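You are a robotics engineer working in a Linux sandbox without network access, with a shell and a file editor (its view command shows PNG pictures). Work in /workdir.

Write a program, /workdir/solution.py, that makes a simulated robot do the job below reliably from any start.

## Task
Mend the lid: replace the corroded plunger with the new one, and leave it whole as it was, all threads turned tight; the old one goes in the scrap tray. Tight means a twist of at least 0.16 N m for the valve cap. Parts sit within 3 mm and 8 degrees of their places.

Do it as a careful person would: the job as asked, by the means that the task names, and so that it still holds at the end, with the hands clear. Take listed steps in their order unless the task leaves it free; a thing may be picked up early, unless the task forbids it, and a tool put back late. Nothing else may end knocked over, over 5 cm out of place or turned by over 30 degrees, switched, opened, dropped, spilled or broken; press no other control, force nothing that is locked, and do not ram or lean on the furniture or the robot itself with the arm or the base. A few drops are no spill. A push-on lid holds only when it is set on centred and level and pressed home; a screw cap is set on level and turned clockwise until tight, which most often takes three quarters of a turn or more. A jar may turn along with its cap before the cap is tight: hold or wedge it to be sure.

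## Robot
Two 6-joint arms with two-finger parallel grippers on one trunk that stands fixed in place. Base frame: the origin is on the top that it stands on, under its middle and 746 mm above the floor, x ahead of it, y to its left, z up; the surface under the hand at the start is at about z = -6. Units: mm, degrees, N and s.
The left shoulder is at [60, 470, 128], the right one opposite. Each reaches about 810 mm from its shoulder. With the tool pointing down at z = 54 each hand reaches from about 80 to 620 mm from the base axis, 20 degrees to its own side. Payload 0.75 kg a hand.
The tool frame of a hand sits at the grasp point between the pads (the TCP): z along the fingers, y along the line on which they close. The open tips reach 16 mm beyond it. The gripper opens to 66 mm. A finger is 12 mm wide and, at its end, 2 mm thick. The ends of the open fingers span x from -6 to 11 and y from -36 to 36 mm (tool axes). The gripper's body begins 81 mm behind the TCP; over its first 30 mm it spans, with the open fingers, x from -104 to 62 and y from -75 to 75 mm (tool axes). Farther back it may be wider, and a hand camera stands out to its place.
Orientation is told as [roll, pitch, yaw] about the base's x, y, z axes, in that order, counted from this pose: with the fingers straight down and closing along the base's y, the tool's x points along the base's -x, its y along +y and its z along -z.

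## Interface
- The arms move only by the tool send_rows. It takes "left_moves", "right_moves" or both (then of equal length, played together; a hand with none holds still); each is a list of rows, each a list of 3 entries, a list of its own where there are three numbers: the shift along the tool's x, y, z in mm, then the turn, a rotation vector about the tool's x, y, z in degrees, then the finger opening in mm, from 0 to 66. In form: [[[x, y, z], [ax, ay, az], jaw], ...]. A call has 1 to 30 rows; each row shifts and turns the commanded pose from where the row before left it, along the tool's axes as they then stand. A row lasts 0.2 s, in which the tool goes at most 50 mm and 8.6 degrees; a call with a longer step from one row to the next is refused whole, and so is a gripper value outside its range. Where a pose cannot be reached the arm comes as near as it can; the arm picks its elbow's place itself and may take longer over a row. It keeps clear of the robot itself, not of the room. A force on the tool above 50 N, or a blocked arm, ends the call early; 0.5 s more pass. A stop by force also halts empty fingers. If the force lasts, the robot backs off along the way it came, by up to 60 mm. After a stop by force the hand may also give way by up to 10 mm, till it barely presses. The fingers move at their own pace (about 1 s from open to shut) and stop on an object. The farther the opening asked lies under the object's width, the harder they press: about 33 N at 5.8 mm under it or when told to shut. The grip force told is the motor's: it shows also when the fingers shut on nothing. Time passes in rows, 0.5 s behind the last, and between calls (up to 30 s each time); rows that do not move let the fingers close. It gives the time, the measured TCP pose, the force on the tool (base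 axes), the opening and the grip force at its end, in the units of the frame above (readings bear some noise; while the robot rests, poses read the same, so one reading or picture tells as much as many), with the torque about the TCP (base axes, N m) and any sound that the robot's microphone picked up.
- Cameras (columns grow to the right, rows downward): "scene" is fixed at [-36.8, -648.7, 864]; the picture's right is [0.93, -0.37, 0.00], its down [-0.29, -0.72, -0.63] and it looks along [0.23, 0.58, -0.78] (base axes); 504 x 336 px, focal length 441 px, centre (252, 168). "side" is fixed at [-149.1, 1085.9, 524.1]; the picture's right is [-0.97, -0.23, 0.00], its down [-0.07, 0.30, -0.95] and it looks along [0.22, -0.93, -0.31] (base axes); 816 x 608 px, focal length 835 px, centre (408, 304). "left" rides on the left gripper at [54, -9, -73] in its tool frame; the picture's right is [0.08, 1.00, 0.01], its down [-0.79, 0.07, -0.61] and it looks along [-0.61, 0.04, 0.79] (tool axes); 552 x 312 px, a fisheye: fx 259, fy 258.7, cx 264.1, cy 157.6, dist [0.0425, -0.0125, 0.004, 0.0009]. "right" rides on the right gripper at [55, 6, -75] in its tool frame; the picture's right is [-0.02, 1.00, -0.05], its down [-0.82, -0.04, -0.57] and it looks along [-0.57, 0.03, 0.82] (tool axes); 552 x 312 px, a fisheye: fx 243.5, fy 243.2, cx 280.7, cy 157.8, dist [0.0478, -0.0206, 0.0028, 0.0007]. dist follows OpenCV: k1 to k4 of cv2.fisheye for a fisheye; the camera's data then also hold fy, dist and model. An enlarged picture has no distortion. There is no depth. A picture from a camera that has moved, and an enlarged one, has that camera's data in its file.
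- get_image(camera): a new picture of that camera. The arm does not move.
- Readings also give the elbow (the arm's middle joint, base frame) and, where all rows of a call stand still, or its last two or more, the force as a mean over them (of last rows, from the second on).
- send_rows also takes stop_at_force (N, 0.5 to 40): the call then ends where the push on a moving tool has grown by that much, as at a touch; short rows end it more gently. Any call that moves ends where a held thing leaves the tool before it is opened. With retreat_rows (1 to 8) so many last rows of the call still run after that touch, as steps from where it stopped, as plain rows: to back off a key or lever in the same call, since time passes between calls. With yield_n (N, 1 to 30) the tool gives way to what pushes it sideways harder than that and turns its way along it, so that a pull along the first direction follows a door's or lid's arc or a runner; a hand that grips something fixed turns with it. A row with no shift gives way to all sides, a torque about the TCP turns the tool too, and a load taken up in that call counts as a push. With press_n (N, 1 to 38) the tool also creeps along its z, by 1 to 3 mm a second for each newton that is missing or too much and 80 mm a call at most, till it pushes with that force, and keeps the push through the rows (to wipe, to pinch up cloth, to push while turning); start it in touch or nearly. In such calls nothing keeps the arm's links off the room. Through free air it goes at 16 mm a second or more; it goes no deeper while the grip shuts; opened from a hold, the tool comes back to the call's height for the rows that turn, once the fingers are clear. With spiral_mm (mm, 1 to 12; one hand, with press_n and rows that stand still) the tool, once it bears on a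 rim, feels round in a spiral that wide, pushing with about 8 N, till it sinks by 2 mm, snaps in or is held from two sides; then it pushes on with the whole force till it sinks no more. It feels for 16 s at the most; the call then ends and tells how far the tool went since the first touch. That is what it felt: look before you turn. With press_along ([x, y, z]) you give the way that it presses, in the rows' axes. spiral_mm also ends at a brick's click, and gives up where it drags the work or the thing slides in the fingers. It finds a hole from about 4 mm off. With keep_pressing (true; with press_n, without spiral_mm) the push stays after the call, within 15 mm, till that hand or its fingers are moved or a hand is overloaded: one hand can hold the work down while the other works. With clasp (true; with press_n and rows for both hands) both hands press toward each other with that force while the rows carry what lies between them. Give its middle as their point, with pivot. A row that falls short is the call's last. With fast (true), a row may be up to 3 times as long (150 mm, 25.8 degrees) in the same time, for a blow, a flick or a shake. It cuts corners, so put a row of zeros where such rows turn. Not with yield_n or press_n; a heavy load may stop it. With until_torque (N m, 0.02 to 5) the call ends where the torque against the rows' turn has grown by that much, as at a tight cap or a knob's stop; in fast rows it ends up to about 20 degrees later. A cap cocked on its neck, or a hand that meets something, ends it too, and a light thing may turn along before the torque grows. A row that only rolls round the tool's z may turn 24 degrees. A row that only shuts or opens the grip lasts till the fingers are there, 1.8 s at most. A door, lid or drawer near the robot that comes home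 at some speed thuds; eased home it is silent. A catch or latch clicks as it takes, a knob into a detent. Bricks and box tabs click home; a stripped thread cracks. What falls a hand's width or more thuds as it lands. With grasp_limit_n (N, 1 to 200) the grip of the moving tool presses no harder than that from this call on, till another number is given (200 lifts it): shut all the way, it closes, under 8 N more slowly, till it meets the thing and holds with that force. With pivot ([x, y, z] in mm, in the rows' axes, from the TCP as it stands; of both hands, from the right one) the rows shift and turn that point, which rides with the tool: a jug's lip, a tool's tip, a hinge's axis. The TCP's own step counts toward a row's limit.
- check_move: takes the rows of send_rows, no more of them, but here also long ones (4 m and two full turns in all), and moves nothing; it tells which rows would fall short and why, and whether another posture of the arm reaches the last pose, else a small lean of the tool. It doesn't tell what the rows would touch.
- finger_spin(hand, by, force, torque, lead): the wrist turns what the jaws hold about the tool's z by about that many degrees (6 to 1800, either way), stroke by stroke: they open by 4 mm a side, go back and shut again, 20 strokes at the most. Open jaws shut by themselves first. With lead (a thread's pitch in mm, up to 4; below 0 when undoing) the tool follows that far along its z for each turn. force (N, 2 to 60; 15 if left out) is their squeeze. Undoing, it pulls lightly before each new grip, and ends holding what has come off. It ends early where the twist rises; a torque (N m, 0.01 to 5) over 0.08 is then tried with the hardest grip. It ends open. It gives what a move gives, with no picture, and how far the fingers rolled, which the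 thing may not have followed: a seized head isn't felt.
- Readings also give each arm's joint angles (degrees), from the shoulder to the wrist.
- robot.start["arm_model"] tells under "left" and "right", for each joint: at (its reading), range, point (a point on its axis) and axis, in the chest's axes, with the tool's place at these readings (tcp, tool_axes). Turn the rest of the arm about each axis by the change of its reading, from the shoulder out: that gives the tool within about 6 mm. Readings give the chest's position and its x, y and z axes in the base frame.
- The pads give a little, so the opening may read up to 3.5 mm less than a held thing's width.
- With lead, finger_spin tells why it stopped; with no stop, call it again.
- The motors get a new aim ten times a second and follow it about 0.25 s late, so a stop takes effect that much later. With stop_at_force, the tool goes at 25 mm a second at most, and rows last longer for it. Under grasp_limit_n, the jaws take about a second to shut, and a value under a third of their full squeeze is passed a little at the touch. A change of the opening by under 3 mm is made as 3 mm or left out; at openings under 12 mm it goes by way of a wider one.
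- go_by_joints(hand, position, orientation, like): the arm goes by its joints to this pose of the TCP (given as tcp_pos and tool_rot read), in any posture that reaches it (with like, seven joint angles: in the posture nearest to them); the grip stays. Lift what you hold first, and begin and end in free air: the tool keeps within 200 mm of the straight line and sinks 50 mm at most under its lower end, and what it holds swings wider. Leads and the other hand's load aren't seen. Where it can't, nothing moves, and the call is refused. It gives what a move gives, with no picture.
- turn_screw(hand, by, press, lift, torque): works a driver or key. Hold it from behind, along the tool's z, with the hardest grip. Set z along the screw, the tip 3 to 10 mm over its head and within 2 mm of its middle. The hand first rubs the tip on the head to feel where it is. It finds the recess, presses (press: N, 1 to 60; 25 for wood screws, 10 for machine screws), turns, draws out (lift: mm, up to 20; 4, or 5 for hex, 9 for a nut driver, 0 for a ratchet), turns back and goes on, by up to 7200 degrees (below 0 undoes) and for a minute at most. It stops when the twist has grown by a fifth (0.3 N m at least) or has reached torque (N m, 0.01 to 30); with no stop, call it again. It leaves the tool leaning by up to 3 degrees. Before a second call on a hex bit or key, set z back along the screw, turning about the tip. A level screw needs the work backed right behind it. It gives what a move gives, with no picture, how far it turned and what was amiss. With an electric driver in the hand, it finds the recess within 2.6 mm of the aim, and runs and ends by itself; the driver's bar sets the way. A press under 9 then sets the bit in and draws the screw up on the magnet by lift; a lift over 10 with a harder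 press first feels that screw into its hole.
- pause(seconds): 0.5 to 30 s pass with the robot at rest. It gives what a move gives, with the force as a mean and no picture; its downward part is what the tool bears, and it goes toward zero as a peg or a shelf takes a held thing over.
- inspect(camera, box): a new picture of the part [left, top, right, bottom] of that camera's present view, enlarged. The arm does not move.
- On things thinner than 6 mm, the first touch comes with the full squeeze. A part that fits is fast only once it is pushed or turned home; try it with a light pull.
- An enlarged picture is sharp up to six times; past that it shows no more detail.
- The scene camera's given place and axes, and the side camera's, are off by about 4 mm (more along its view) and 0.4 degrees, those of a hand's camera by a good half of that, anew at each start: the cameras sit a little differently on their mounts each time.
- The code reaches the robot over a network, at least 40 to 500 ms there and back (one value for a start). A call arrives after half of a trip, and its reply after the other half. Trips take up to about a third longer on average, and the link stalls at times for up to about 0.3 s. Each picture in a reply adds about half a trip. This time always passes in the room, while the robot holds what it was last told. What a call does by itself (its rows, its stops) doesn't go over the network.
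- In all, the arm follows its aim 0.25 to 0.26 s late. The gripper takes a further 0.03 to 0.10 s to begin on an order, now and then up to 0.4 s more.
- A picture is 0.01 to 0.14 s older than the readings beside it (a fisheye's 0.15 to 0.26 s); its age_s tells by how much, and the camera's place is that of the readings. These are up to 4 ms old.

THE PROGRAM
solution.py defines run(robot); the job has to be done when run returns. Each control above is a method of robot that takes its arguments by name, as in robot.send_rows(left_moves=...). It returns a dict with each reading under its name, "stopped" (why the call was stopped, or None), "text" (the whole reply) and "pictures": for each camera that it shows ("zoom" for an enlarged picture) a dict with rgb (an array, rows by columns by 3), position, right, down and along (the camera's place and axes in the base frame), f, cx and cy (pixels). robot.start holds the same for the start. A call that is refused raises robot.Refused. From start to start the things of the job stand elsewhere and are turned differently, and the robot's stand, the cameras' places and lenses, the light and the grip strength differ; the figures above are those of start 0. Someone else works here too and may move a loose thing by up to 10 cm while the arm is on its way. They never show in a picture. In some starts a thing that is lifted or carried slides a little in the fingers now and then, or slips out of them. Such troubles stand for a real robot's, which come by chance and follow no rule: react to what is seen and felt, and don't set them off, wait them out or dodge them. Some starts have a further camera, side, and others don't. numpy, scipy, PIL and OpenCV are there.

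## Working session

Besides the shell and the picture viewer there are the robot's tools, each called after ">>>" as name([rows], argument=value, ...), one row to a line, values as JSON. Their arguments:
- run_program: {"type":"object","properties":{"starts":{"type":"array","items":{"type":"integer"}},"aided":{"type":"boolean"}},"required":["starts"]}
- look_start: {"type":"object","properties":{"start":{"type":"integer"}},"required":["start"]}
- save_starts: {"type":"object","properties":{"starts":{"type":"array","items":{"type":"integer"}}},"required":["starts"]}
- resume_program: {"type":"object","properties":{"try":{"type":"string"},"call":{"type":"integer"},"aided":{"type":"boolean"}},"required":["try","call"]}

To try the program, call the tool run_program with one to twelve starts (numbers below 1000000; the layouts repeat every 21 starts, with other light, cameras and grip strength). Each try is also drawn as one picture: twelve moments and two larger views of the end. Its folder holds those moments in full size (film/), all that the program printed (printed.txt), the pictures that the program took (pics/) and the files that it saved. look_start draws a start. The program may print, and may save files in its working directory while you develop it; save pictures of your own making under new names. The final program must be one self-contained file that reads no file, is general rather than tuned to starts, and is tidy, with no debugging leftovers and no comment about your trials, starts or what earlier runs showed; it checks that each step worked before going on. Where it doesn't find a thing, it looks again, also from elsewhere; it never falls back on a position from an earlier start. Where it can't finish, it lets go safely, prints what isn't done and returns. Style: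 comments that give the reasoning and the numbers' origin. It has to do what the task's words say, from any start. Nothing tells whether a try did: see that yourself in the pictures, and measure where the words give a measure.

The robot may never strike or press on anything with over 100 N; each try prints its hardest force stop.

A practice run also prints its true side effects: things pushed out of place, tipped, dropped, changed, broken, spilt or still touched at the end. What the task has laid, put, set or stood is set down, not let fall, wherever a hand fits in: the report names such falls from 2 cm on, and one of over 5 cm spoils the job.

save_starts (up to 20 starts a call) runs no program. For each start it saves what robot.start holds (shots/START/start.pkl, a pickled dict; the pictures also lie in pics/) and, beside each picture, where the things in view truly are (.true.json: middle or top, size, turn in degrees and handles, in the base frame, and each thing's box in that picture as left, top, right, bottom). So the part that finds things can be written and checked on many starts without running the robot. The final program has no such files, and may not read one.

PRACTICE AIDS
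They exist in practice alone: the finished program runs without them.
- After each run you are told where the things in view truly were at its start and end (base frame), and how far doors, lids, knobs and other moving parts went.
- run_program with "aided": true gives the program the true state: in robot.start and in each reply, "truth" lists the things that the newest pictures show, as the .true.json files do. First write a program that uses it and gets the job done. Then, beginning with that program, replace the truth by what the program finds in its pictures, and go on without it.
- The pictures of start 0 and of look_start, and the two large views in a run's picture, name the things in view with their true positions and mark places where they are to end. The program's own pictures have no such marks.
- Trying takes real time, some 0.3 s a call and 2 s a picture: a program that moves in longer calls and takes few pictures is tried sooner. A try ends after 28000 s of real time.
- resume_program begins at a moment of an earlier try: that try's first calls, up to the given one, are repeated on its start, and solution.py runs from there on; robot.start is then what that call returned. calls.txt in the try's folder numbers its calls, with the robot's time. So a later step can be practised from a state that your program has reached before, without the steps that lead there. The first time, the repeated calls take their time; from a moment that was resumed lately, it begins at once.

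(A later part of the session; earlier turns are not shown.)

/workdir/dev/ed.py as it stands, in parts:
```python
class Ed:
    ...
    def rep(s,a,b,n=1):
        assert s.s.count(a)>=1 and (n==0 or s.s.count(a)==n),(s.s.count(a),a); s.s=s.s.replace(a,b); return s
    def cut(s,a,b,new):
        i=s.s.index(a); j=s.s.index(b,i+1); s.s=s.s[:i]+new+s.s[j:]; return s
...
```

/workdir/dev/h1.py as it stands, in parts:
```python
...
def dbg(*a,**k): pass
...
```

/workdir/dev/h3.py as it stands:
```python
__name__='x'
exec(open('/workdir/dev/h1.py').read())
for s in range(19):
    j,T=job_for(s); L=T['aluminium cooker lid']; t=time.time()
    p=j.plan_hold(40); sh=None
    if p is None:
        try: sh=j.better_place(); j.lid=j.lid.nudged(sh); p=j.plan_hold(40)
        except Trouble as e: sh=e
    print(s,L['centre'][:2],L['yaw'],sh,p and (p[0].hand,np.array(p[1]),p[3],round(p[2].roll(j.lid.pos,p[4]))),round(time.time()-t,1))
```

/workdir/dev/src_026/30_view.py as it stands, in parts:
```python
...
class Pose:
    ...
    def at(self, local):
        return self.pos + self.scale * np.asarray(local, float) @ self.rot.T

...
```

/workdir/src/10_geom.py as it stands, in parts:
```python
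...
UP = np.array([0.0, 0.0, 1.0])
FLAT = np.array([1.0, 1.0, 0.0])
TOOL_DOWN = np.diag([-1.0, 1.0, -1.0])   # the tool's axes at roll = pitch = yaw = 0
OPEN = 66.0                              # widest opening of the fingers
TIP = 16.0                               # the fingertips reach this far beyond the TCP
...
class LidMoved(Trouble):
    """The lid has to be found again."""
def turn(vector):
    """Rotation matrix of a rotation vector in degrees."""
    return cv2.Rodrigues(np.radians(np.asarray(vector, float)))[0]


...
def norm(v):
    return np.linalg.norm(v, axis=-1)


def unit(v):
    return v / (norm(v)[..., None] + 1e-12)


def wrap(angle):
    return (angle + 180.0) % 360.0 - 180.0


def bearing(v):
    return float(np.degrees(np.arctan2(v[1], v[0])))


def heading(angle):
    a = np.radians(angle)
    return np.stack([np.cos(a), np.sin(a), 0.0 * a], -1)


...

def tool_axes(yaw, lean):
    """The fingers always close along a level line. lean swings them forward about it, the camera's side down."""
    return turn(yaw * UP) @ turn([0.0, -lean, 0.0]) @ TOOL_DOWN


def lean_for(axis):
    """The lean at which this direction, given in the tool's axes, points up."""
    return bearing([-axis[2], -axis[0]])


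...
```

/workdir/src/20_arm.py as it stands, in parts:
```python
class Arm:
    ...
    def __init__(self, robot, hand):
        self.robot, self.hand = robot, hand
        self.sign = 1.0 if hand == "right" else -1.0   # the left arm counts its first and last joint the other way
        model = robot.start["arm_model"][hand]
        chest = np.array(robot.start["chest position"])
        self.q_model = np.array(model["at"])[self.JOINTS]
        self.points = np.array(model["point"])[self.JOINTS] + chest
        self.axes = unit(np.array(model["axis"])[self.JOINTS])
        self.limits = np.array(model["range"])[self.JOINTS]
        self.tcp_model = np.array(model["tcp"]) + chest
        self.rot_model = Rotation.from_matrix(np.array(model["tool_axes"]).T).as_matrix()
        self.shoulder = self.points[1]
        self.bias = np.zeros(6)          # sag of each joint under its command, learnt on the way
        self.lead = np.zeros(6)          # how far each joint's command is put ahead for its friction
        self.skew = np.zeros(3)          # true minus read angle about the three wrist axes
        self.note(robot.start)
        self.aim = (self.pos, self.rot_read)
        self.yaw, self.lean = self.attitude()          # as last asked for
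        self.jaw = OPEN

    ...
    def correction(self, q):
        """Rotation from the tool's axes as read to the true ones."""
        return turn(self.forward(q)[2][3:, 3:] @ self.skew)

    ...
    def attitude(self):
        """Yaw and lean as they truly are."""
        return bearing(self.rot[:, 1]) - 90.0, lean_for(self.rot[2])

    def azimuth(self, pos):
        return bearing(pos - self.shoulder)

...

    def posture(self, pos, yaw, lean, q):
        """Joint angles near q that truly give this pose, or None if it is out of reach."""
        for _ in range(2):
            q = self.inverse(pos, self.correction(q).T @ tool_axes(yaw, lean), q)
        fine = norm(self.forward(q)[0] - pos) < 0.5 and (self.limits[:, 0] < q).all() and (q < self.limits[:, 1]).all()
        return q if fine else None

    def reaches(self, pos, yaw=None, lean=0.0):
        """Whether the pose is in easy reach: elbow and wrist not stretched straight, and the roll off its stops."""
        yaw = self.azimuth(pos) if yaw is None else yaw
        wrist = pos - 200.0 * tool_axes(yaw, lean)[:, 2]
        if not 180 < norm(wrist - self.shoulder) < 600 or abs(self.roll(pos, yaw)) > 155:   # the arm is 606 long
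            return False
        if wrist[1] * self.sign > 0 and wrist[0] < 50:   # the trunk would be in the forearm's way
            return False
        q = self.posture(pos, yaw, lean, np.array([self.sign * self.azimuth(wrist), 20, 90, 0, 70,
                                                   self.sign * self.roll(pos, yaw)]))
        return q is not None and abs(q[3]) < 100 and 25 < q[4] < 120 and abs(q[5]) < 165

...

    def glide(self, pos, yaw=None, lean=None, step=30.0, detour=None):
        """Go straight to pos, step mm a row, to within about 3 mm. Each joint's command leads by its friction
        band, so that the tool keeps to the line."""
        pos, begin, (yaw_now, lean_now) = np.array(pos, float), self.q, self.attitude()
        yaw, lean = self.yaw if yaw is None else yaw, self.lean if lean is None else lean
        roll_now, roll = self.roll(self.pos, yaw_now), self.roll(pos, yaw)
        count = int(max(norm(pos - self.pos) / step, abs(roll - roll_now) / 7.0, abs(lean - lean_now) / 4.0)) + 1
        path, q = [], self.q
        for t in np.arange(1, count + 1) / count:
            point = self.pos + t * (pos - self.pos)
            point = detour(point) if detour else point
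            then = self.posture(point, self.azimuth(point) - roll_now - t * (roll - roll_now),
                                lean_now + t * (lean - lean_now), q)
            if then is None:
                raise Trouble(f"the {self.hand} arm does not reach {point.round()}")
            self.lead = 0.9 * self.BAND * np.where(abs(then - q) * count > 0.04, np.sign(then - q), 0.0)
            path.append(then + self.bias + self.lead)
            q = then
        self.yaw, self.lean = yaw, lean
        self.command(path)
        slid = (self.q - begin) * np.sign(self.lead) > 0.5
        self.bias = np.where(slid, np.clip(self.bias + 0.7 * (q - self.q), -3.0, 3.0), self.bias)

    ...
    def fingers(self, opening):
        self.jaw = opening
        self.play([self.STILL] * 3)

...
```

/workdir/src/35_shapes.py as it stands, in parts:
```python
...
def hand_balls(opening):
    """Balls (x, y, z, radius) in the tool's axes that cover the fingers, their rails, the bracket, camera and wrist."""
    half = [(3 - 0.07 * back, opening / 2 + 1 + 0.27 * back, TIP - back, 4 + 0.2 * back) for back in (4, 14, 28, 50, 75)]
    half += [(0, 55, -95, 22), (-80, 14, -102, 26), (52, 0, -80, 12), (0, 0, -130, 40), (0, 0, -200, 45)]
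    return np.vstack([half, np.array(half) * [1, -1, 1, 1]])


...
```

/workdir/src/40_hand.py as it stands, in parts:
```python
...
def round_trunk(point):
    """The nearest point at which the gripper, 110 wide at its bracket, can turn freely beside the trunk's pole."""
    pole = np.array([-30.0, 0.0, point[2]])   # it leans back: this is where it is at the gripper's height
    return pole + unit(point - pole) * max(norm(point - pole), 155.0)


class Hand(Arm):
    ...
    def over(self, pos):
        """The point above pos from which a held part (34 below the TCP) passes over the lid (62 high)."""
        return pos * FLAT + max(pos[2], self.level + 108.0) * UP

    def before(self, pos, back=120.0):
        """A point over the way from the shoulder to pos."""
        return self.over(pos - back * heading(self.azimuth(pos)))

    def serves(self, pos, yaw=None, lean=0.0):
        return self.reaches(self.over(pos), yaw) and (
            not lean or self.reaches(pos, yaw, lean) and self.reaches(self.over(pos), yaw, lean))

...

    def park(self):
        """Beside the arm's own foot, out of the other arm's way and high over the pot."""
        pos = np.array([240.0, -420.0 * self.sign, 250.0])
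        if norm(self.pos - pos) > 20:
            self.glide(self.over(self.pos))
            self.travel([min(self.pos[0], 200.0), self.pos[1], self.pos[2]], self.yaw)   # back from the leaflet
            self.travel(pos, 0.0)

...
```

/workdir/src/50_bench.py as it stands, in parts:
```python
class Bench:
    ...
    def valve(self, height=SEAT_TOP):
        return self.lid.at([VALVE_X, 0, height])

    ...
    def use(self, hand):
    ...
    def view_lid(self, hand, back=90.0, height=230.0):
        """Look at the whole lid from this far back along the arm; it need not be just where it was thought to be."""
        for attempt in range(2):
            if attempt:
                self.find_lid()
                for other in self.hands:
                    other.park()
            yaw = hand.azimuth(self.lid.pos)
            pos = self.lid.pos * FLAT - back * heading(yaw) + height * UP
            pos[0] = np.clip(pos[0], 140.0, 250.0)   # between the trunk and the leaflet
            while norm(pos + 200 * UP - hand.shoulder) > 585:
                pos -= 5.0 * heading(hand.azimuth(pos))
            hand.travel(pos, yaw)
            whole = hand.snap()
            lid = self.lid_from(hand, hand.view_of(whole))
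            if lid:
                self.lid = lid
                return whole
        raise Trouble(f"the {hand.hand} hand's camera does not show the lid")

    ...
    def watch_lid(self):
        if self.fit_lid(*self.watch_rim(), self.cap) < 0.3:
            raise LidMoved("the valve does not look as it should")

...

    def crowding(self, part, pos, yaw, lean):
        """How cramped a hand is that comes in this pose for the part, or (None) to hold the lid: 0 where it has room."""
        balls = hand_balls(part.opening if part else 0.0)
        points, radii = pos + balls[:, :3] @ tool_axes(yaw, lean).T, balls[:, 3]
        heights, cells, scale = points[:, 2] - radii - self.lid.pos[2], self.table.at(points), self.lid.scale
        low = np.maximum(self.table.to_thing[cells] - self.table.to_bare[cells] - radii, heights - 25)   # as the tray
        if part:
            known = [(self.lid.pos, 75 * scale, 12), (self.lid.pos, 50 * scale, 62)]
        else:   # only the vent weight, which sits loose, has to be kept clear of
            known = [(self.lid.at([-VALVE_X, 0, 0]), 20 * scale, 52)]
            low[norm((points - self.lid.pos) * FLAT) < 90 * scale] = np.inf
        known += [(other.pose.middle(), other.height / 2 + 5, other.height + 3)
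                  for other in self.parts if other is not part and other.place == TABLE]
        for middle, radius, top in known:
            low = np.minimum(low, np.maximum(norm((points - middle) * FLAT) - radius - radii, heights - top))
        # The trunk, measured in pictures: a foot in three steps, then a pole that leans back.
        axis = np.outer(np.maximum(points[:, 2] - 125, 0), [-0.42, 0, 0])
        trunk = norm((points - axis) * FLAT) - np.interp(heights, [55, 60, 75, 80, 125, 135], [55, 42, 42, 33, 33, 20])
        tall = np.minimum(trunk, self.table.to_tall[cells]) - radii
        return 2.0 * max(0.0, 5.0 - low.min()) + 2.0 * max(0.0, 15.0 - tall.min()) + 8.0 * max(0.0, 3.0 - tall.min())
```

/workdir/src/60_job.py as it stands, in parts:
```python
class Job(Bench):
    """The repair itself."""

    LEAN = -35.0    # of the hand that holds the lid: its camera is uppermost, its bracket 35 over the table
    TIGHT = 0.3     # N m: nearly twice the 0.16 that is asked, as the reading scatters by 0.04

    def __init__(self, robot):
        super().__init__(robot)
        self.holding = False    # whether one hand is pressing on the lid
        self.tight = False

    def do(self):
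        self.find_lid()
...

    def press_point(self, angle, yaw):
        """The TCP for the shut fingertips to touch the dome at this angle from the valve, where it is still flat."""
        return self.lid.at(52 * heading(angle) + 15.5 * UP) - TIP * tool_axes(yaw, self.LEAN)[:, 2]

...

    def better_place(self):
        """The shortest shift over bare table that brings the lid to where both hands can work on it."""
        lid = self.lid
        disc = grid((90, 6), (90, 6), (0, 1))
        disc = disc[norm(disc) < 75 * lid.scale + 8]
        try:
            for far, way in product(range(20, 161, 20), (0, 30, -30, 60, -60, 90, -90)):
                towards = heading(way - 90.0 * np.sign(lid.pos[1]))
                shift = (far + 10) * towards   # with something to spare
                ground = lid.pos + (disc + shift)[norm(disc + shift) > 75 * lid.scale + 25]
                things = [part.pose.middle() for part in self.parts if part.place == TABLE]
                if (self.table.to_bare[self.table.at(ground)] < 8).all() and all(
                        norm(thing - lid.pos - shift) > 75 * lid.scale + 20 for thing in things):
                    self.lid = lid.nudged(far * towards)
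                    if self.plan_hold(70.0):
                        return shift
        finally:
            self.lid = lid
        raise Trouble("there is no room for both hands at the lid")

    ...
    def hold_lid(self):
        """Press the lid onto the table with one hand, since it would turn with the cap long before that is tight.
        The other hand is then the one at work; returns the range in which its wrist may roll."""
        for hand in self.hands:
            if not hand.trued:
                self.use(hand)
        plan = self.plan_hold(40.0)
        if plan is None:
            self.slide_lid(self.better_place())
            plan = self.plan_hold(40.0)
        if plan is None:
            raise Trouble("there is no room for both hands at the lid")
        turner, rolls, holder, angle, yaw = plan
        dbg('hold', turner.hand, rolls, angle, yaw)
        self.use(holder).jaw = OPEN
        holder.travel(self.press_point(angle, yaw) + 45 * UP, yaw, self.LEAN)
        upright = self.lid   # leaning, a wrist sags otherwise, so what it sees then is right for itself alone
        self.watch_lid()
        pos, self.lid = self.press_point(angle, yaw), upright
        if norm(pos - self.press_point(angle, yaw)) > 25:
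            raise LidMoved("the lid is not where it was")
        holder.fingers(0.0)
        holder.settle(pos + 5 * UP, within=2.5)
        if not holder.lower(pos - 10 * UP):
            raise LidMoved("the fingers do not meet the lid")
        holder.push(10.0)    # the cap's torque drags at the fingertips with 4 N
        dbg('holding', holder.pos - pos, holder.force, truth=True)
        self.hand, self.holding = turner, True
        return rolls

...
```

```bash
cd /workdir && cat > /tmp/e.py <<'E'
exec(open('/workdir/dev/ed.py').read())
with Ed('10_geom.py') as e:
    e.cut("def tool_axes(","def lean_for(",'''def tool_axes(yaw, lean, bank=0.0):
    """lean swings the fingers forward, the camera's side down; only bank tilts the line on which they close."""
    return turn(yaw * UP) @ turn([bank, -lean, 0.0]) @ TOOL_DOWN


''')
with Ed('35_shapes.py') as e:
    e.rep("(52, 0, -80, 12), (0, 0, -130, 40), (0, 0, -200, 45)]","(52, 0, -80, 12), (0, 0, -125, 32), (0, 0, -165, 32), (0, 0, -205, 40)]")
with Ed('20_arm.py') as e:
    e.rep("self.yaw, self.lean = self.attitude()          # as last asked for","self.yaw, self.lean, self.bank = self.attitude()   # as last asked for")
    e.cut('''        """Yaw and lean as they truly are."""''','''    def azimuth''','''        """Yaw, lean and bank as they truly are."""
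        rot = self.rot
        tilt = unit(np.cross(rot[:, 2], UP)) * bearing([-rot[2, 2], norm(rot[:2, 2])])
        yaw = bearing(turn(-tilt) @ rot[:, 1]) - 90.0
        return yaw, -tilt @ heading(yaw + 90.0), tilt @ heading(yaw)

''')
    e.rep("def posture(self, pos, yaw, lean, q):","def posture(self, pos, axes, q):")
    e.rep("self.correction(q).T @ tool_axes(yaw, lean), q)","self.correction(q).T @ axes, q)")
    e.cut('''    def reaches(''','''        return q is not None and abs''','''    def reaches(self, pos, yaw=None, lean=0.0, bank=0.0):
        """Whether the pose is in easy reach: elbow and wrist not stretched straight, and the roll off its stops."""
        yaw = self.azimuth(pos) if yaw is None else yaw
        axes = tool_axes(yaw, lean, bank)
        wrist = pos - self.WRIST * axes[:, 2]
        if not 180 < norm(wrist - self.shoulder) < self.REACH or abs(self.roll(pos, yaw)) > 155:
            return False
        if wrist[1] * self.sign > 0 and wrist[0] < 50:   # the trunk would be in the forearm's way
            return False
        q = self.posture(pos, axes, np.array([self.sign * self.azimuth(wrist), 20, 90, 0, 70, self.sign * self.roll(pos, yaw)]))
''')
    e.rep('''    STILL = ''','''    WRIST, REACH = 200.0, 600.0          # from the TCP to the wrist, and from there to the shoulder (606 if straight)
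    STILL = ''')
    e.cut('''    def glide(''','''            if then is None:''','''    def glide(self, pos, yaw=None, lean=None, bank=None, step=30.0, detour=None):
        """Go straight to pos, step mm a row, to within about 3 mm. Each joint's command leads by its friction
        band, so that the tool keeps to the line."""
        pos, begin, (yaw_now, *tilt_now) = np.array(pos, float), self.q, self.attitude()
        yaw, lean, bank = (old if new is None else new for old, new in zip((self.yaw, self.lean, self.bank), (yaw, lean, bank)))
        roll_now, roll, tilting = self.roll(self.pos, yaw_now), self.roll(pos, yaw), np.subtract((lean, bank), tilt_now)
        count = int(max(norm(pos - self.pos) / step, abs(roll - roll_now) / 7.0, norm(tilting) / 4.0)) + 1
        path, q = [], self.q
        for t in np.arange(1, count + 1) / count:
            point = self.pos + t * (pos - self.pos)
            point = detour(point) if detour else point
            axes = tool_axes(self.azimuth(point) - roll_now - t * (roll - roll_now), *(tilt_now + t * tilting))
            then = self.posture(point, axes, q)
''')
    e.rep("        self.yaw, self.lean = yaw, lean\n","        self.yaw, self.lean, self.bank = yaw, lean, bank\n")
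with Ed('40_hand.py') as e:
    e.cut('''    def serves(''','''    def park(''','''    def drawn_in(self, pos):
        """The point nearest to pos, at its height, that the upright tool reaches."""
        out = pos + self.WRIST * UP - self.shoulder
        return pos - unit(out * FLAT) * max(norm(out * FLAT) - np.sqrt((self.REACH - 8) ** 2 - out[2] ** 2), 0.0)

    def serves(self, pos, yaw=None, lean=0.0, bank=0.0):
        return self.reaches(self.over(pos), yaw, lean, bank) and (not lean and not bank or (
            self.reaches(pos, yaw, lean, bank) and self.reaches(self.drawn_in(self.over(pos)), yaw)))

    def travel(self, pos, yaw, lean=0.0, bank=0.0):
        """Go up, across with the tool upright and clear of the trunk, and down to pos."""
        pos, now, then = np.array(pos, float), (self.yaw, self.lean, self.bank), (yaw, lean, bank)
        if norm((pos - self.pos) * FLAT) > 25 or abs(wrap(np.subtract(now, then))).max() > 17:
            leave, arrive = self.drawn_in(self.over(self.pos)), self.drawn_in(self.over(pos))
            legs = [(self.over(self.pos), now, None), (leave, (self.yaw, 0.0, 0.0), None),
                    (round_trunk(leave), (self.yaw, 0.0, 0.0), None), (round_trunk(arrive), (yaw, 0.0, 0.0), round_trunk),
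                    (arrive, (yaw, 0.0, 0.0), None), (self.over(pos), then, None)]
            last = self.pos
            for point, attitude, detour in legs:
                if norm(point - last) > 3 or attitude != (self.yaw, self.lean, self.bank):
                    self.glide(point, *attitude, detour=detour)
                    last = point
        self.glide(pos, *then, step=15.0)

''')
with Ed('50_bench.py') as e:
    e.rep('''            while norm(pos + 200 * UP - hand.shoulder) > 585:
                pos -= 5.0 * heading(hand.azimuth(pos))
            hand.travel(pos, yaw)''','''            hand.travel(hand.drawn_in(pos + 15 * UP) - 15 * UP, yaw)''')
    e.rep("def crowding(self, part, pos, yaw, lean):","def crowding(self, part, pos, *attitude):")
    e.rep("balls[:, :3] @ tool_axes(yaw, lean).T, balls[:, 3]","balls[:, :3] @ tool_axes(*attitude).T, balls[:, 3]")
with Ed('60_job.py') as e:
    e.rep('''    LEAN = -35.0    # of the hand that holds the lid: its camera is uppermost, its bracket 35 over the table
''','''    # Lean and bank for the hand that holds the lid: as far back as leaves its gripper 32 mm over the table.
    TILTS = ((-28.0, 28.0), (-28.0, -28.0), (0.0, 45.0), (0.0, -45.0))
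''')
    e.cut('''    def press_point(''','''    def better_place(''','''    def press_point(self, angle, attitude):
        """The TCP for the shut fingertips to touch the dome at this angle from the valve, where it is still flat."""
        return self.lid.at(52 * heading(angle) + 15.5 * UP) - TIP * tool_axes(*attitude)[:, 2]

    def plan_hold(self, least):
        """How one hand can hold the lid while the other's wrist has at least so many degrees to roll, with 20 mm
        between the grippers: (turner, its range of roll, holder, its angle on the lid, its attitude), or None."""
        cap, rolls, ways = self.valve(self.cap.home + self.cap.height), np.arange(-150.0, 151.0, 10.0), []
        shut, opened = hand_balls(0.0), hand_balls(self.cap.opening)
        for turner, holder in (self.hands, self.hands[::-1]):
            if not turner.serves(cap):
                continue
            balls = np.array([opened[:, :3] @ tool_axes(turner.azimuth(cap) - roll, 0.0).T for roll in rolls])
            swept = np.array([stop + balls for stop in (cap, turner.over(cap), turner.before(cap, 50.0))])
            for angle, roll, tilt in product((100, 120, 135, 225, 240, 260), rolls, self.TILTS):
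                attitude = (holder.azimuth(self.lid.pos) - roll, *tilt)
                pos, axes = self.press_point(angle, attitude), tool_axes(*attitude)
                cramp = self.crowding(None, pos, *attitude) if axes[1, 2] * holder.sign > 0 else np.inf   # on its own side
                if cramp < 10:
                    gaps = (norm(swept[..., None, :] - pos - shut[:, :3] @ axes.T) - shut[:, 3]).min(3) - opened[:, 3]
                    ends = np.flatnonzero(np.diff(np.r_[0, gaps.min((0, 2)) > 20, 0])).reshape(-1, 2) - [0, 1]
                    ways += [(last - first - 10 * cramp + abs(wrap(angle)), pos, (turner, (first, last), holder, angle, attitude))
                             for first, last in rolls[ends] if last - first >= least]
        for _, pos, plan in sorted(ways, key=lambda way: -way[0]):
            if plan[2].serves(pos, *plan[4]):
                return plan
        return None

''')
    e.cut('''        turner, rolls, holder, angle, yaw = plan''','''        holder.fingers(0.0)''','''        turner, rolls, holder, angle, attitude = plan
        dbg('hold', turner.hand, rolls, angle, attitude)
        self.use(holder).jaw = OPEN
        holder.travel(self.press_point(angle, attitude) + 50 * UP, *attitude)
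        upright = self.lid   # tilted, a wrist sags otherwise, so what it sees then is right for itself alone
        self.watch_lid()
        pos, self.lid = self.press_point(angle, attitude), upright
        if norm(pos - self.press_point(angle, attitude)) > 25:
            raise LidMoved("the lid is not where it was")
''')
E
python /tmp/e.py && dev/build.sh && sed -i 's/round(p\[2\].roll(j.lid.pos,p\[4\]))/round(p[2].roll(j.lid.pos,p[4][0])),p[4][1:]/' dev/h3.py && python dev/h3.py; grep -n "glide(\|settle(" src/*.py | cut -c1-170
```

```text
1670 solution.py
0 [164.0, -56.0] -86.0 None ('right', array([-150.,  -30.]), 135, -100, (-28.0, -28.0)) 0.4
1 [200.0, 57.0] -121.0 None ('right', array([-150.,  -30.]), 225, -100, (-28.0, -28.0)) 0.4
2 [190.0, 63.0] -97.0 None ('right', array([-20., 150.]), 225, 110, (-28.0, 28.0)) 0.4
3 [145.0, -26.0] -73.0 None ('right', array([-150.,  -40.]), 135, -110, (-28.0, -28.0)) 0.4
4 [165.0, -47.0] -127.0 None ('right', array([-150.,  -20.]), 225, -100, (-28.0, -28.0)) 0.4
5 [185.0, -20.0] -52.0 None ('right', array([  0., 150.]), 135, 60, (0.0, 45.0)) 0.5
6 [172.0, 63.0] -80.0 None ('right', array([-30., 150.]), 225, 100, (-28.0, 28.0)) 0.4
7 [164.0, 31.0] -114.0 None ('right', array([-10., 150.]), 240, 110, (-28.0, 28.0)) 0.4
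8 [257.0, -102.0] -96.0 None ('right', array([-40., 150.]), 225, 110, (-28.0, 28.0)) 0.3
9 [132.0, 182.0] -69.0 [  0. -70.  -0.] ('right', array([-150.,  150.]), 225, 110, (-28.0, 28.0)) 4.5
10 [199.0, -66.0] -132.0 None ('right', array([-150.,  -20.]), 225, -100, (-28.0, -28.0)) 0.2
11 [213.0, 19.0] -136.0 None ('right', array([-150.,  -10.]), 225, -100, (-28.0, -28.0)) 0.5
12 [125.0, -152.0] -85.0 None ('right', array([-150.,  -10.]), 135, -110, (-28.0, -28.0)) 0.2
13 [179.0, 93.0] -38.0 None ('right', array([-40., 150.]), 225, 60, (0.0, 45.0)) 0.5
14 [164.0, 88.0] -169.0 None ('right', array([-150.,   20.]), 240, -90, (-28.0, -28.0)) 0.5
15 [214.0, -45.0] -93.0 None ('right', array([ 10., 150.]), 225, -60, (0.0, -45.0)) 0.2
16 [199.0, 105.0] -121.0 None ('right', array([-150.,  -20.]), 225, -110, (-28.0, -28.0)) 0.5
17 [209.0, 17.0] -38.0 None ('right', array([ 50., 150.]), 135, 50, (0.0, 45.0)) 0.5
18 [145.0, 98.0] -104.0 None ('right', array([-10., 150.]), 240, 110, (-28.0, 28.0)) 0.4
src/20_arm.py:133:    def glide(self, pos, yaw=None, lean=None, bank=None, step=30.0, detour=None):
src/20_arm.py:173:    def settle(self, pos, yaw=None, lean=None, within=0.8):
src/20_arm.py:176:            self.glide(pos + 12.0 * UP + heading(self.azimuth(pos)), yaw, lean, step=10.0)
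src/40_hand.py:99:                    self.glide(point, *attitude, detour=detour)
src/40_hand.py:101:        self.glide(pos, *then, step=15.0)
src/40_hand.py:107:            self.glide(self.over(self.pos))
src/60_job.py:68:        hand.glide(hand.over(hand.pos), step=10.0)
src/60_job.py:161:        hand.glide(part.tcp_for(part.pose, yaw, lean) + (part.radius + 14) * UP, yaw, lean, step=5.0)
src/60_job.py:167:            hand.settle(pos)
src/60_job.py:169:            hand.settle(pos + 4 * UP)
src/60_job.py:173:        hand.glide(hand.pos + 30 * UP, step=6.0)
src/60_job.py:221:        hand.settle(pos + 7 * UP, lean=lean, within=3.0)
src/60_job.py:227:        hand.glide(hand.pos + 35 * UP, step=6.0)
src/60_job.py:252:        hand.glide(self.tray + 65 * UP, step=15.0)
src/60_job.py:279:            hand.settle(pos, yaw, within=1.5 if part is self.cap else 0.8)
src/60_job.py:284:        hand.glide(pos + 9 * UP, step=2.0)
src/60_job.py:304:        self.hand.glide(self.hand.pos + (part.mouth - part.home + 2) * UP, step=3.0)
src/60_job.py:363:        hand.glide(begin + shift, step=3.0)
src/60_job.py:366:        hand.glide(hand.pos + 30 * UP, step=6.0)
src/60_job.py:391:        holder.settle(pos + 5 * UP, within=2.5)
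src/60_job.py:442:            hand.glide(tcp(part.mouth + 14), yaw, lean_for(hand.held.rot[:, 2]), step=5.0)
src/60_job.py:447:            hand.settle(tcp(part.mouth + 4, aside), yaw, lean_for(hand.held.rot[:, 2]))
src/60_job.py:453:            hand.glide(hand.pos * FLAT + tcp(part.mouth + 8) * UP, step=3.0)
src/60_job.py:459:        hand.glide(hand.pos + 25 * UP, step=5.0)
src/60_job.py:502:        hand.glide(hand.pos + 25 * UP, step=5.0)
```

>>> run_program(starts=[3,5,9,12], aided=true)

```text
start 3: the program ran to its end; ended at 1129 s after 718 calls; force stops 0; side effects: none; picture: runs/027_start3/film.png
truly, at the start (base frame, mm): aluminium cooker lid middle [145.0, -26.0, 12.0], turned -73.0 degrees; vent weight middle [135.0, 6.0, 26.0], turned -73.0 degrees; new plunger middle [91.0, 174.0, 6.0], turned -53.0 degrees; valve cap middle [155.0, -58.0, 32.0], turned -73.0 degrees; scrap top [167.0, -206.0, -2.0], turned -85.0 degrees; lid leaflet middle [426.0, 29.0, 129.0], turned -76.0 degrees; lidless cooker pot middle [475.0, -450.0, 75.0], turned -24.0 degrees; scrap tray middle [167.0, -206.0, 5.0], turned -85.0 degrees
truly, at the end (base frame, mm): aluminium cooker lid middle [153.0, -41.0, 12.0], turned -80.0 degrees; vent weight middle [147.0, -9.0, 26.0], turned -79.0 degrees; new plunger middle [159.0, -74.0, 30.0], turned -130.0 degrees; valve cap middle [159.0, -73.0, 32.0], turned -142.0 degrees; corroded plunger middle [173.0, -205.0, 10.0], turned -96.0 degrees; scrap top [167.0, -206.0, -2.0], turned -85.0 degrees; lidless cooker pot middle [475.0, -450.0, 75.0], turned -24.0 degrees; scrap tray middle [167.0, -206.0, 5.0], turned -85.0 degrees
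Trying again: the right arm stopped: stopped in row 6 (right hand): the held thing left the tool; the commanded pose is now the measured one
Trying again: the valve cap has moved
Trying again: the valve cap has moved
Done: the new plunger is in, the valve cap is tight, and the corroded plunger is in the scrap tray.

start 5: the program ran to its end; ended at 919 s after 560 calls; force stops 0; side effects: none; picture: runs/027_start5/film.png
truly, at the start (base frame, mm): aluminium cooker lid middle [185.0, -20.0, 20.0], turned -52.0 degrees; vent weight middle [162.0, 11.0, 37.0], turned -52.0 degrees; new plunger middle [37.0, 203.0, 13.0], turned 3.0 degrees; valve cap middle [209.0, -51.0, 45.0], turned -123.0 degrees; scrap top [137.0, -199.0, 3.0], turned -92.0 degrees; lid leaflet middle [447.0, -33.0, 126.0], turned -100.0 degrees; scrap tray middle [137.0, -199.0, 10.0], turned -92.0 degrees; lidless cooker pot middle [454.0, -377.0, 72.0], turned -69.0 degrees
truly, at the end (base frame, mm): aluminium cooker lid middle [191.0, -36.0, 20.0], turned -53.0 degrees; vent weight middle [167.0, -5.0, 37.0], turned -53.0 degrees; new plunger middle [214.0, -67.0, 41.0], turned 117.0 degrees; valve cap middle [214.0, -67.0, 43.0], turned 155.0 degrees; corroded plunger middle [144.0, -202.0, 17.0], turned -52.0 degrees; scrap top [137.0, -199.0, 3.0], turned -92.0 degrees; lidless cooker pot middle [454.0, -377.0, 72.0], turned -69.0 degrees; scrap tray middle [137.0, -199.0, 10.0], turned -92.0 degrees
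Trying again: the new plunger is not where it was
Done: the new plunger is in, the valve cap is tight, and the corroded plunger is in the scrap tray.

start 9: the program ran to its end; ended at 966 s after 573 calls; force stops 0; side effects: cl scrap was pushed out of place; picture: runs/027_start9/film.png
truly, at the start (base frame, mm): aluminium cooker lid middle [132.0, 182.0, 18.0], turned -69.0 degrees; vent weight middle [118.0, 218.0, 34.0], turned -69.0 degrees; new plunger middle [14.0, 322.0, 11.0], turned 72.0 degrees; valve cap middle [146.0, 146.0, 41.0], turned -69.0 degrees; scrap top [217.0, 10.0, 0.0], turned -81.0 degrees; lidless cooker pot middle [494.0, -342.0, 76.0], turned -125.0 degrees; lid leaflet middle [387.0, 245.0, 137.0], turned -76.0 degrees
truly, at the end (base frame, mm): aluminium cooker lid middle [129.0, 180.0, 18.0], turned 73.0 degrees; vent weight middle [118.0, 143.0, 34.0], turned 73.0 degrees; new plunger middle [141.0, 216.0, 39.0], turned 160.0 degrees; valve cap middle [140.0, 217.0, 41.0], turned 50.0 degrees; corroded plunger middle [254.0, -50.0, 14.0], turned -41.0 degrees; scrap top [248.0, -54.0, 0.0], turned -51.0 degrees; lid leaflet middle [387.0, 245.0, 137.0], turned -76.0 degrees; lidless cooker pot middle [494.0, -342.0, 76.0], turned -125.0 degrees; scrap tray middle [248.0, -54.0, 7.0], turned -51.0 degrees
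Trying again: the lid is not where it was
Done: the new plunger is in, the valve cap is tight, and the corroded plunger is in the scrap tray.

start 12: the program ran to its end; ended at 1118 s after 736 calls; force stops 0; side effects: none; picture: runs/027_start12/film.png
truly, at the start (base frame, mm): aluminium cooker lid middle [125.0, -152.0, 16.0], turned -85.0 degrees; vent weight middle [122.0, -117.0, 31.0], turned -85.0 degrees; new plunger middle [108.0, 214.0, 12.0], turned -92.0 degrees; valve cap middle [128.0, -188.0, 37.0], turned -85.0 degrees; scrap top [179.0, -324.0, 0.0], turned -94.0 degrees; lidless cooker pot middle [506.0, -524.0, 77.0], turned -69.0 degrees; scrap tray middle [179.0, -324.0, 7.0], turned -94.0 degrees; lid leaflet middle [483.0, -40.0, 134.0], turned -87.0 degrees
truly, at the end (base frame, mm): aluminium cooker lid middle [98.0, -199.0, 16.0], turned 2.0 degrees; vent weight middle [63.0, -200.0, 31.0], turned 24.0 degrees; new plunger middle [132.0, -197.0, 35.0], turned 83.0 degrees; valve cap middle [133.0, -197.0, 37.0], turned 54.0 degrees; corroded plunger middle [196.0, -360.0, 14.0], turned -62.0 degrees; scrap top [190.0, -357.0, 0.0], turned -81.0 degrees; scrap tray middle [190.0, -357.0, 7.0], turned -81.0 degrees; lid leaflet middle [483.0, -40.0, 134.0], turned -87.0 degrees; lidless cooker pot middle [506.0, -524.0, 77.0], turned -69.0 degrees
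Trying again: the left arm does not reach [158. -99. 109.]
Trying again: the left arm does not reach [158. -91. 141.]
Trying again: the left arm does not reach [160. -93. 143.]
Trying again: the left arm does not reach [175. -93. 152.]
Trying again: the lid is not where it was
Not done: the left arm does not reach [188. -93. 147.].
the valve cap is on the valve; the corroded plunger is in the scrap tray; the new plunger is on the valve; the cap has not been tightened.
```

```bash
cd /workdir && cat runs/027_start5/dbg.txt | cut -c1-170 | grep -E "break|turn|felt|PRINT|stroke|hold|lift|round|!!" ; echo; cat runs/027_start12/dbg.txt | cut -c1-170 | grep -E "turn|felt|PRINT|stroke|hold|lift|!!"
```

```text
46 59s hold right (np.float64(0.0), np.float64(150.0)) 135 (np.float64(-135.69132811230628), 0.0, 45.0) 
64 90s holding [-0.1 -4.1  5.9] [-0.3  2.8 14.8]   T: L[186,-23,20] y-52 t0 C[210,-53,45] y-123 t0
69 99s round [-1.5  0.7 33.1] 
77 111s break -0.18 [-0.2  0.9  6.8] 
78 114s stroke 150.0 -0.13 28.7   T: L[186,-24,20] y-52 t0 C[210,-55,45] y27 t0 O[209,-55,41] y-52 t0
81 118s round [ 0.8 -0.1 -2.1] 
83 122s break -0.14 [0.1 0.3 4.7] 
84 125s stroke 300.0 -0.14 28.1   T: L[186,-25,20] y-53 t0 C[209,-55,46] y177 t0 O[209,-56,41] y-53 t0
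87 130s round [-0.4 -0.4 -3.5] 
89 134s break -0.19 [-2.5 -4.1  0.3] 
90 138s stroke 450.0 -0.15 28.1   T: L[186,-25,20] y-52 t0 C[210,-56,47] y-36 t0 O[209,-56,41] y-52 t0
93 142s round [-0.  -0.1 -4. ] 
104 157s break -0.17 [3.8 8.2 3.6] 
105 160s stroke 600.0 -0.11 28.8   T: L[186,-25,20] y-53 t0 C[209,-56,47] y111 t0 O[209,-57,41] y-53 t0
108 165s round [-0.5  0.8 -1.7] 
110 169s break -0.2 [ 0.6 -0.2  1.5] 
111 172s stroke 750.0 -0.07 29.0   T: L[185,-26,20] y-53 t0 C[209,-57,48] y-101 t0 O[208,-57,41] y-53 t0
114 176s round [-0.5  0.6 -1.6] 
116 180s break -0.12 [0.7 1.1 1.8] 
117 184s stroke 900.0 -0.2 29.3   T: L[186,-26,20] y-53 t0 C[209,-57,49] y48 t0 O[209,-57,41] y-53 t0
120 187s round [ 0.1  0.8 -2.7] 
122 192s break -0.1 [1.8 3.4 3.7] 
123 195s stroke 1050.0 -0.15 29.4   T: C[209,-57,49] y-162 t1
125 197s lift [-0.4  0.2  7.2] [-0.8 -0.6  0.3]   T: C[208,-57,56] y-163 t1
166 263s round [-3.8  4.6 25.3] 
175 275s lift [ 2.2 -3.2  6. ] [ 1.7 -2.5 -0.2]   T: L[187,-28,20] y-53 t0 O[211,-60,47] y-53 t1
208 325s PRINT Trying again: the new plunger is not where it was 
414 606s hold right (np.float64(0.0), np.float64(150.0)) 135 (np.float64(-135.5386493339377), 0.0, 45.0) 
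433 643s holding [ 0.9 -0.8  5.3] [-0.8  2.  15.6]   T: L[190,-31,20] y-52 t0 C[214,-62,49] y-85 t0 N[214,-62,41] y117 t0
447 663s round [ 2.4  3.  26.6] 
458 690s turn 148 0.07 False [-1.2 -1.1  2.7]   T: C[214,-63,48] y128 t0 N[215,-62,41] y117 t0
462 696s round [-0.8  3.1 -1.4] 
475 722s turn 149 0.04 False [-1.2 -2.5  3.2]   T: C[214,-63,47] y-19 t0
479 728s round [-0.7  1.3  0.8] 
483 746s turn 149 0.03 False [0.7 1.5 1. ]   T: L[191,-33,20] y-52 t0 C[215,-63,47] y-168 t0
487 752s round [-1.4  0.9  0.5] 
491 766s turn 150 0.06 False [-0.9 -4.   1.1]   T: L[191,-34,20] y-52 t0 C[215,-65,46] y42 t0 N[215,-64,41] y117 t0
495 772s round [-0.3  0.5  0.4] 
499 788s turn 150 0.1 False [-1.1 -6.3  1.6]   T: C[215,-65,45] y-114 t0 N[215,-65,41] y117 t0
503 794s round [-1.6  1.   0.6] 
507 809s turn 149 0.04 False [-0.3 -2.7  2.8]   T: L[191,-35,20] y-52 t0 C[215,-66,45] y98 t0
511 814s round [-0.8  0.9  0.3] 
515 829s turn 150 0.02 False [-2.2 -6.3  2.1]   T: C[215,-66,44] y-46 t0 N[215,-66,41] y117 t0
519 835s round [0.8 0.9 0.9] 
523 852s turn 150 0.17 True [-1.3 -4.3  1.1]   T: C[215,-66,43] y170 t0 N[216,-66,41] y117 t0
527 858s round [0.7 1.  3.1] 
537 871s felt 0.13 [0.0, 0.13, 0.1, 0.14, 0.18, 0.21, 0.26, 0.28, 0.22, 0.45]   T: L[191,-36,20] y-53 t0 C[214,-67,43] y155 t0 N[214,-67,41] y117 t0
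554 906s PRINT Done: the new plunger is in, the valve cap is tight, and the corroded plunger is in the scrap tray. 

48 52s hold right (np.float64(-150.0), np.float64(-10.0)) 135 (np.float64(26.26626488837816), -28.0, -28.0) 
63 77s holding [ 0.3 -0.7  3.9] [ 0.   2.5 17.3]   T: L[125,-153,16] y-85 t0
77 99s stroke 140.0 -0.14 26.4   T: C[128,-188,38] y54 t0
83 110s stroke 280.0 -0.11 25.6   T: C[128,-188,39] y-167 t0
89 120s stroke 420.0 -0.13 25.6   T: C[128,-188,39] y-28 t0
104 140s stroke 560.0 -0.14 25.6   T: C[128,-188,40] y113 t0
110 150s stroke 700.0 -0.08 25.6   T: C[128,-188,40] y-105 t0
116 161s stroke 840.0 -0.08 26.4   T: C[128,-188,41] y36 t0 O[128,-189,35] y-85 t0
122 171s stroke 980.0 -0.09 26.8   T: C[127,-188,41] y176 t2
128 182s stroke 1120.0 -0.1 26.4   T: C[127,-189,42] y-46 t3 O[128,-188,35] y-85 t0
130 184s lift [1.4 0.2 8.7] [-0.4  1.3  0.8]   T: C[128,-188,50] y-47 t2
143 211s PRINT Trying again: the left arm does not reach [158. -99. 109.] 
184 264s lift [-0.5 -0.9  9.3] [ 0.4 -0.5  0.5]   T: L[126,-153,16] y-84 t0 O[129,-188,45] y-84 t1
360 472s hold right (np.float64(-150.0), np.float64(-10.0)) 135 (np.float64(26.33108225842777), -28.0, -28.0) 
379 505s holding [-0.4 -0.5  4.1] [-2.6  7.5 15.8]   T: L[127,-153,16] y-84 t0 C[131,-188,41] y171 t0
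404 553s turn -12 0.0 False [ 0.   2.3 -3.2]   T: L[128,-154,16] y-83 t0 C[133,-189,41] y32 t0 N[133,-189,35] y-3 t0
422 586s turn -11 0.01 False [ 0.3  3.9 -0.7]   T: L[129,-155,16] y-82 t0 C[134,-190,40] y-106 t0 N[134,-189,35] y-2 t0
430 606s turn -11 0.03 False [-2.7 -2.2  4.8]   T: L[130,-155,16] y-82 t0 C[134,-190,39] y117 t0
438 628s turn -11 0.01 False [1.4 4.9 0.4]   T: L[130,-156,16] y-81 t0 C[136,-191,39] y-23 t0 N[136,-191,35] y-1 t0
446 651s turn -11 -0.06 False [-1.4 -0.8  4.9]   T: L[131,-156,16] y-81 t0 C[136,-191,38] y-165 t0 N[136,-190,35] y-1 t0
454 672s turn -11 -0.03 False [-0.7 -1.   0.7]   T: L[131,-157,16] y-80 t0 C[138,-192,38] y54 t0 N[138,-192,35] y0 t0
461 689s !! stopped in row 22 (right hand): the torque grew by the amount asked; the commanded pose is now the measured one 
461 689s turn -71 -0.28 stopped in row 22 (right hand): the torque grew by the amount asked; the commanded pose is now the measured one [-1.6 -2.4  2.4]   T: L[132,-157,1
468 698s felt 0.07 [0.0, 0.31, 0.35]   T: L[131,-156,16] y-83 t0 C[135,-191,37] y-31 t0 N[135,-191,35] y-3 t0
480 725s PRINT Trying again: the left arm does not reach [158. -91. 141.] 
482 728s hold right (np.float64(-150.0), np.float64(-20.0)) 135 (np.float64(36.54031333241123), -28.0, -28.0) 
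502 754s holding [ 0.5 -1.2  3.5] [-1.2  6.4 15.7]   T: L[131,-157,16] y-83 t0 C[135,-192,37] y-31 t0 N[135,-192,35] y-3 t0
526 792s !! stopped in row 3 (right hand): the torque grew by the amount asked; the commanded pose is now the measured one 
526 792s turn -148 -0.29 stopped in row 3 (right hand): the torque grew by the amount asked; the commanded pose is now the measured one [-0.8 -0.8  0.3]   T: C[135,-192,3
545 814s felt 0.08 [0.0, 0.12, 0.18, 0.2, 0.34, 0.32]   T: L[136,-156,16] y-91 t0 C[135,-192,37] y-39 t0 N[136,-191,35] y-11 t0
557 840s PRINT Trying again: the left arm does not reach [160. -93. 143.] 
559 843s hold right (np.float64(-150.0), np.float64(-10.0)) 135 (np.float64(26.48956214215984), -28.0, -28.0) 
585 875s holding [ 0.4 -1.6  3.3] [-2.1  6.2 11.7]   T: L[136,-157,16] y-92 t0 C[135,-193,37] y-40 t0 N[135,-192,35] y-12 t0
609 914s !! stopped in row 4 (right hand): the torque grew by the amount asked; the commanded pose is now the measured one 
609 914s turn -142 -0.3 stopped in row 4 (right hand): the torque grew by the amount asked; the commanded pose is now the measured one [-0.8 -2.5  1.4]   T: L[136,-158,16
632 940s felt 0.1 [0.0, 0.24, 0.25, 0.25, 0.2, 0.25, 0.17, 0.15, 0.3, 0.33]   T: L[142,-158,16] y-101 t0 C[136,-193,37] y-49 t0 N[136,-192,35] y-21 t0
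644 965s PRINT Trying again: the left arm does not reach [175. -93. 152.] 
646 968s hold right (np.float64(-150.0), np.float64(-10.0)) 135 (np.float64(16.98710390749919), -28.0, -28.0) 
668 997s holding [-0.8  3.9 23.9] [0.  0.3 0.1] 
692 1042s !! stopped in row 22 (right hand): the torque grew by the amount asked; the commanded pose is now the measured one 
692 1042s turn -70 -0.34 stopped in row 22 (right hand): the torque grew by the amount asked; the commanded pose is now the measured one [-1.  -2.6  1. ]   T: L[171,-196,
713 1066s felt 0.11 [0.0, 0.12, 0.09, 0.07, 0.09, 0.09, 0.09, 0.11, 0.13, 0.16, 0.16, 0.26, 0.07, 0.04, 0.04, 0.1, 0.35]   T: L[164,-215,17] y142 t0 C[136,-194,38] y-166 
720 1086s turn -8 0.13 False [ 1.  -3.   2.3]   T: L[98,-198,16] y2 t0 C[133,-197,37] y54 t0 O[196,-360,14] y-62 t0 N[132,-196,35] y83 t0 T[190,-357,7] y-81 t0
724 1091s PRINT Trying again: the lid is not where it was 
735 1117s PRINT Not done: the left arm does not reach [188. -93. 147.]. 
736 1118s PRINT the valve cap is on the valve; the corroded plunger is in the scrap tray; the new plunger is on the valve; the cap has not been tightened. 
```

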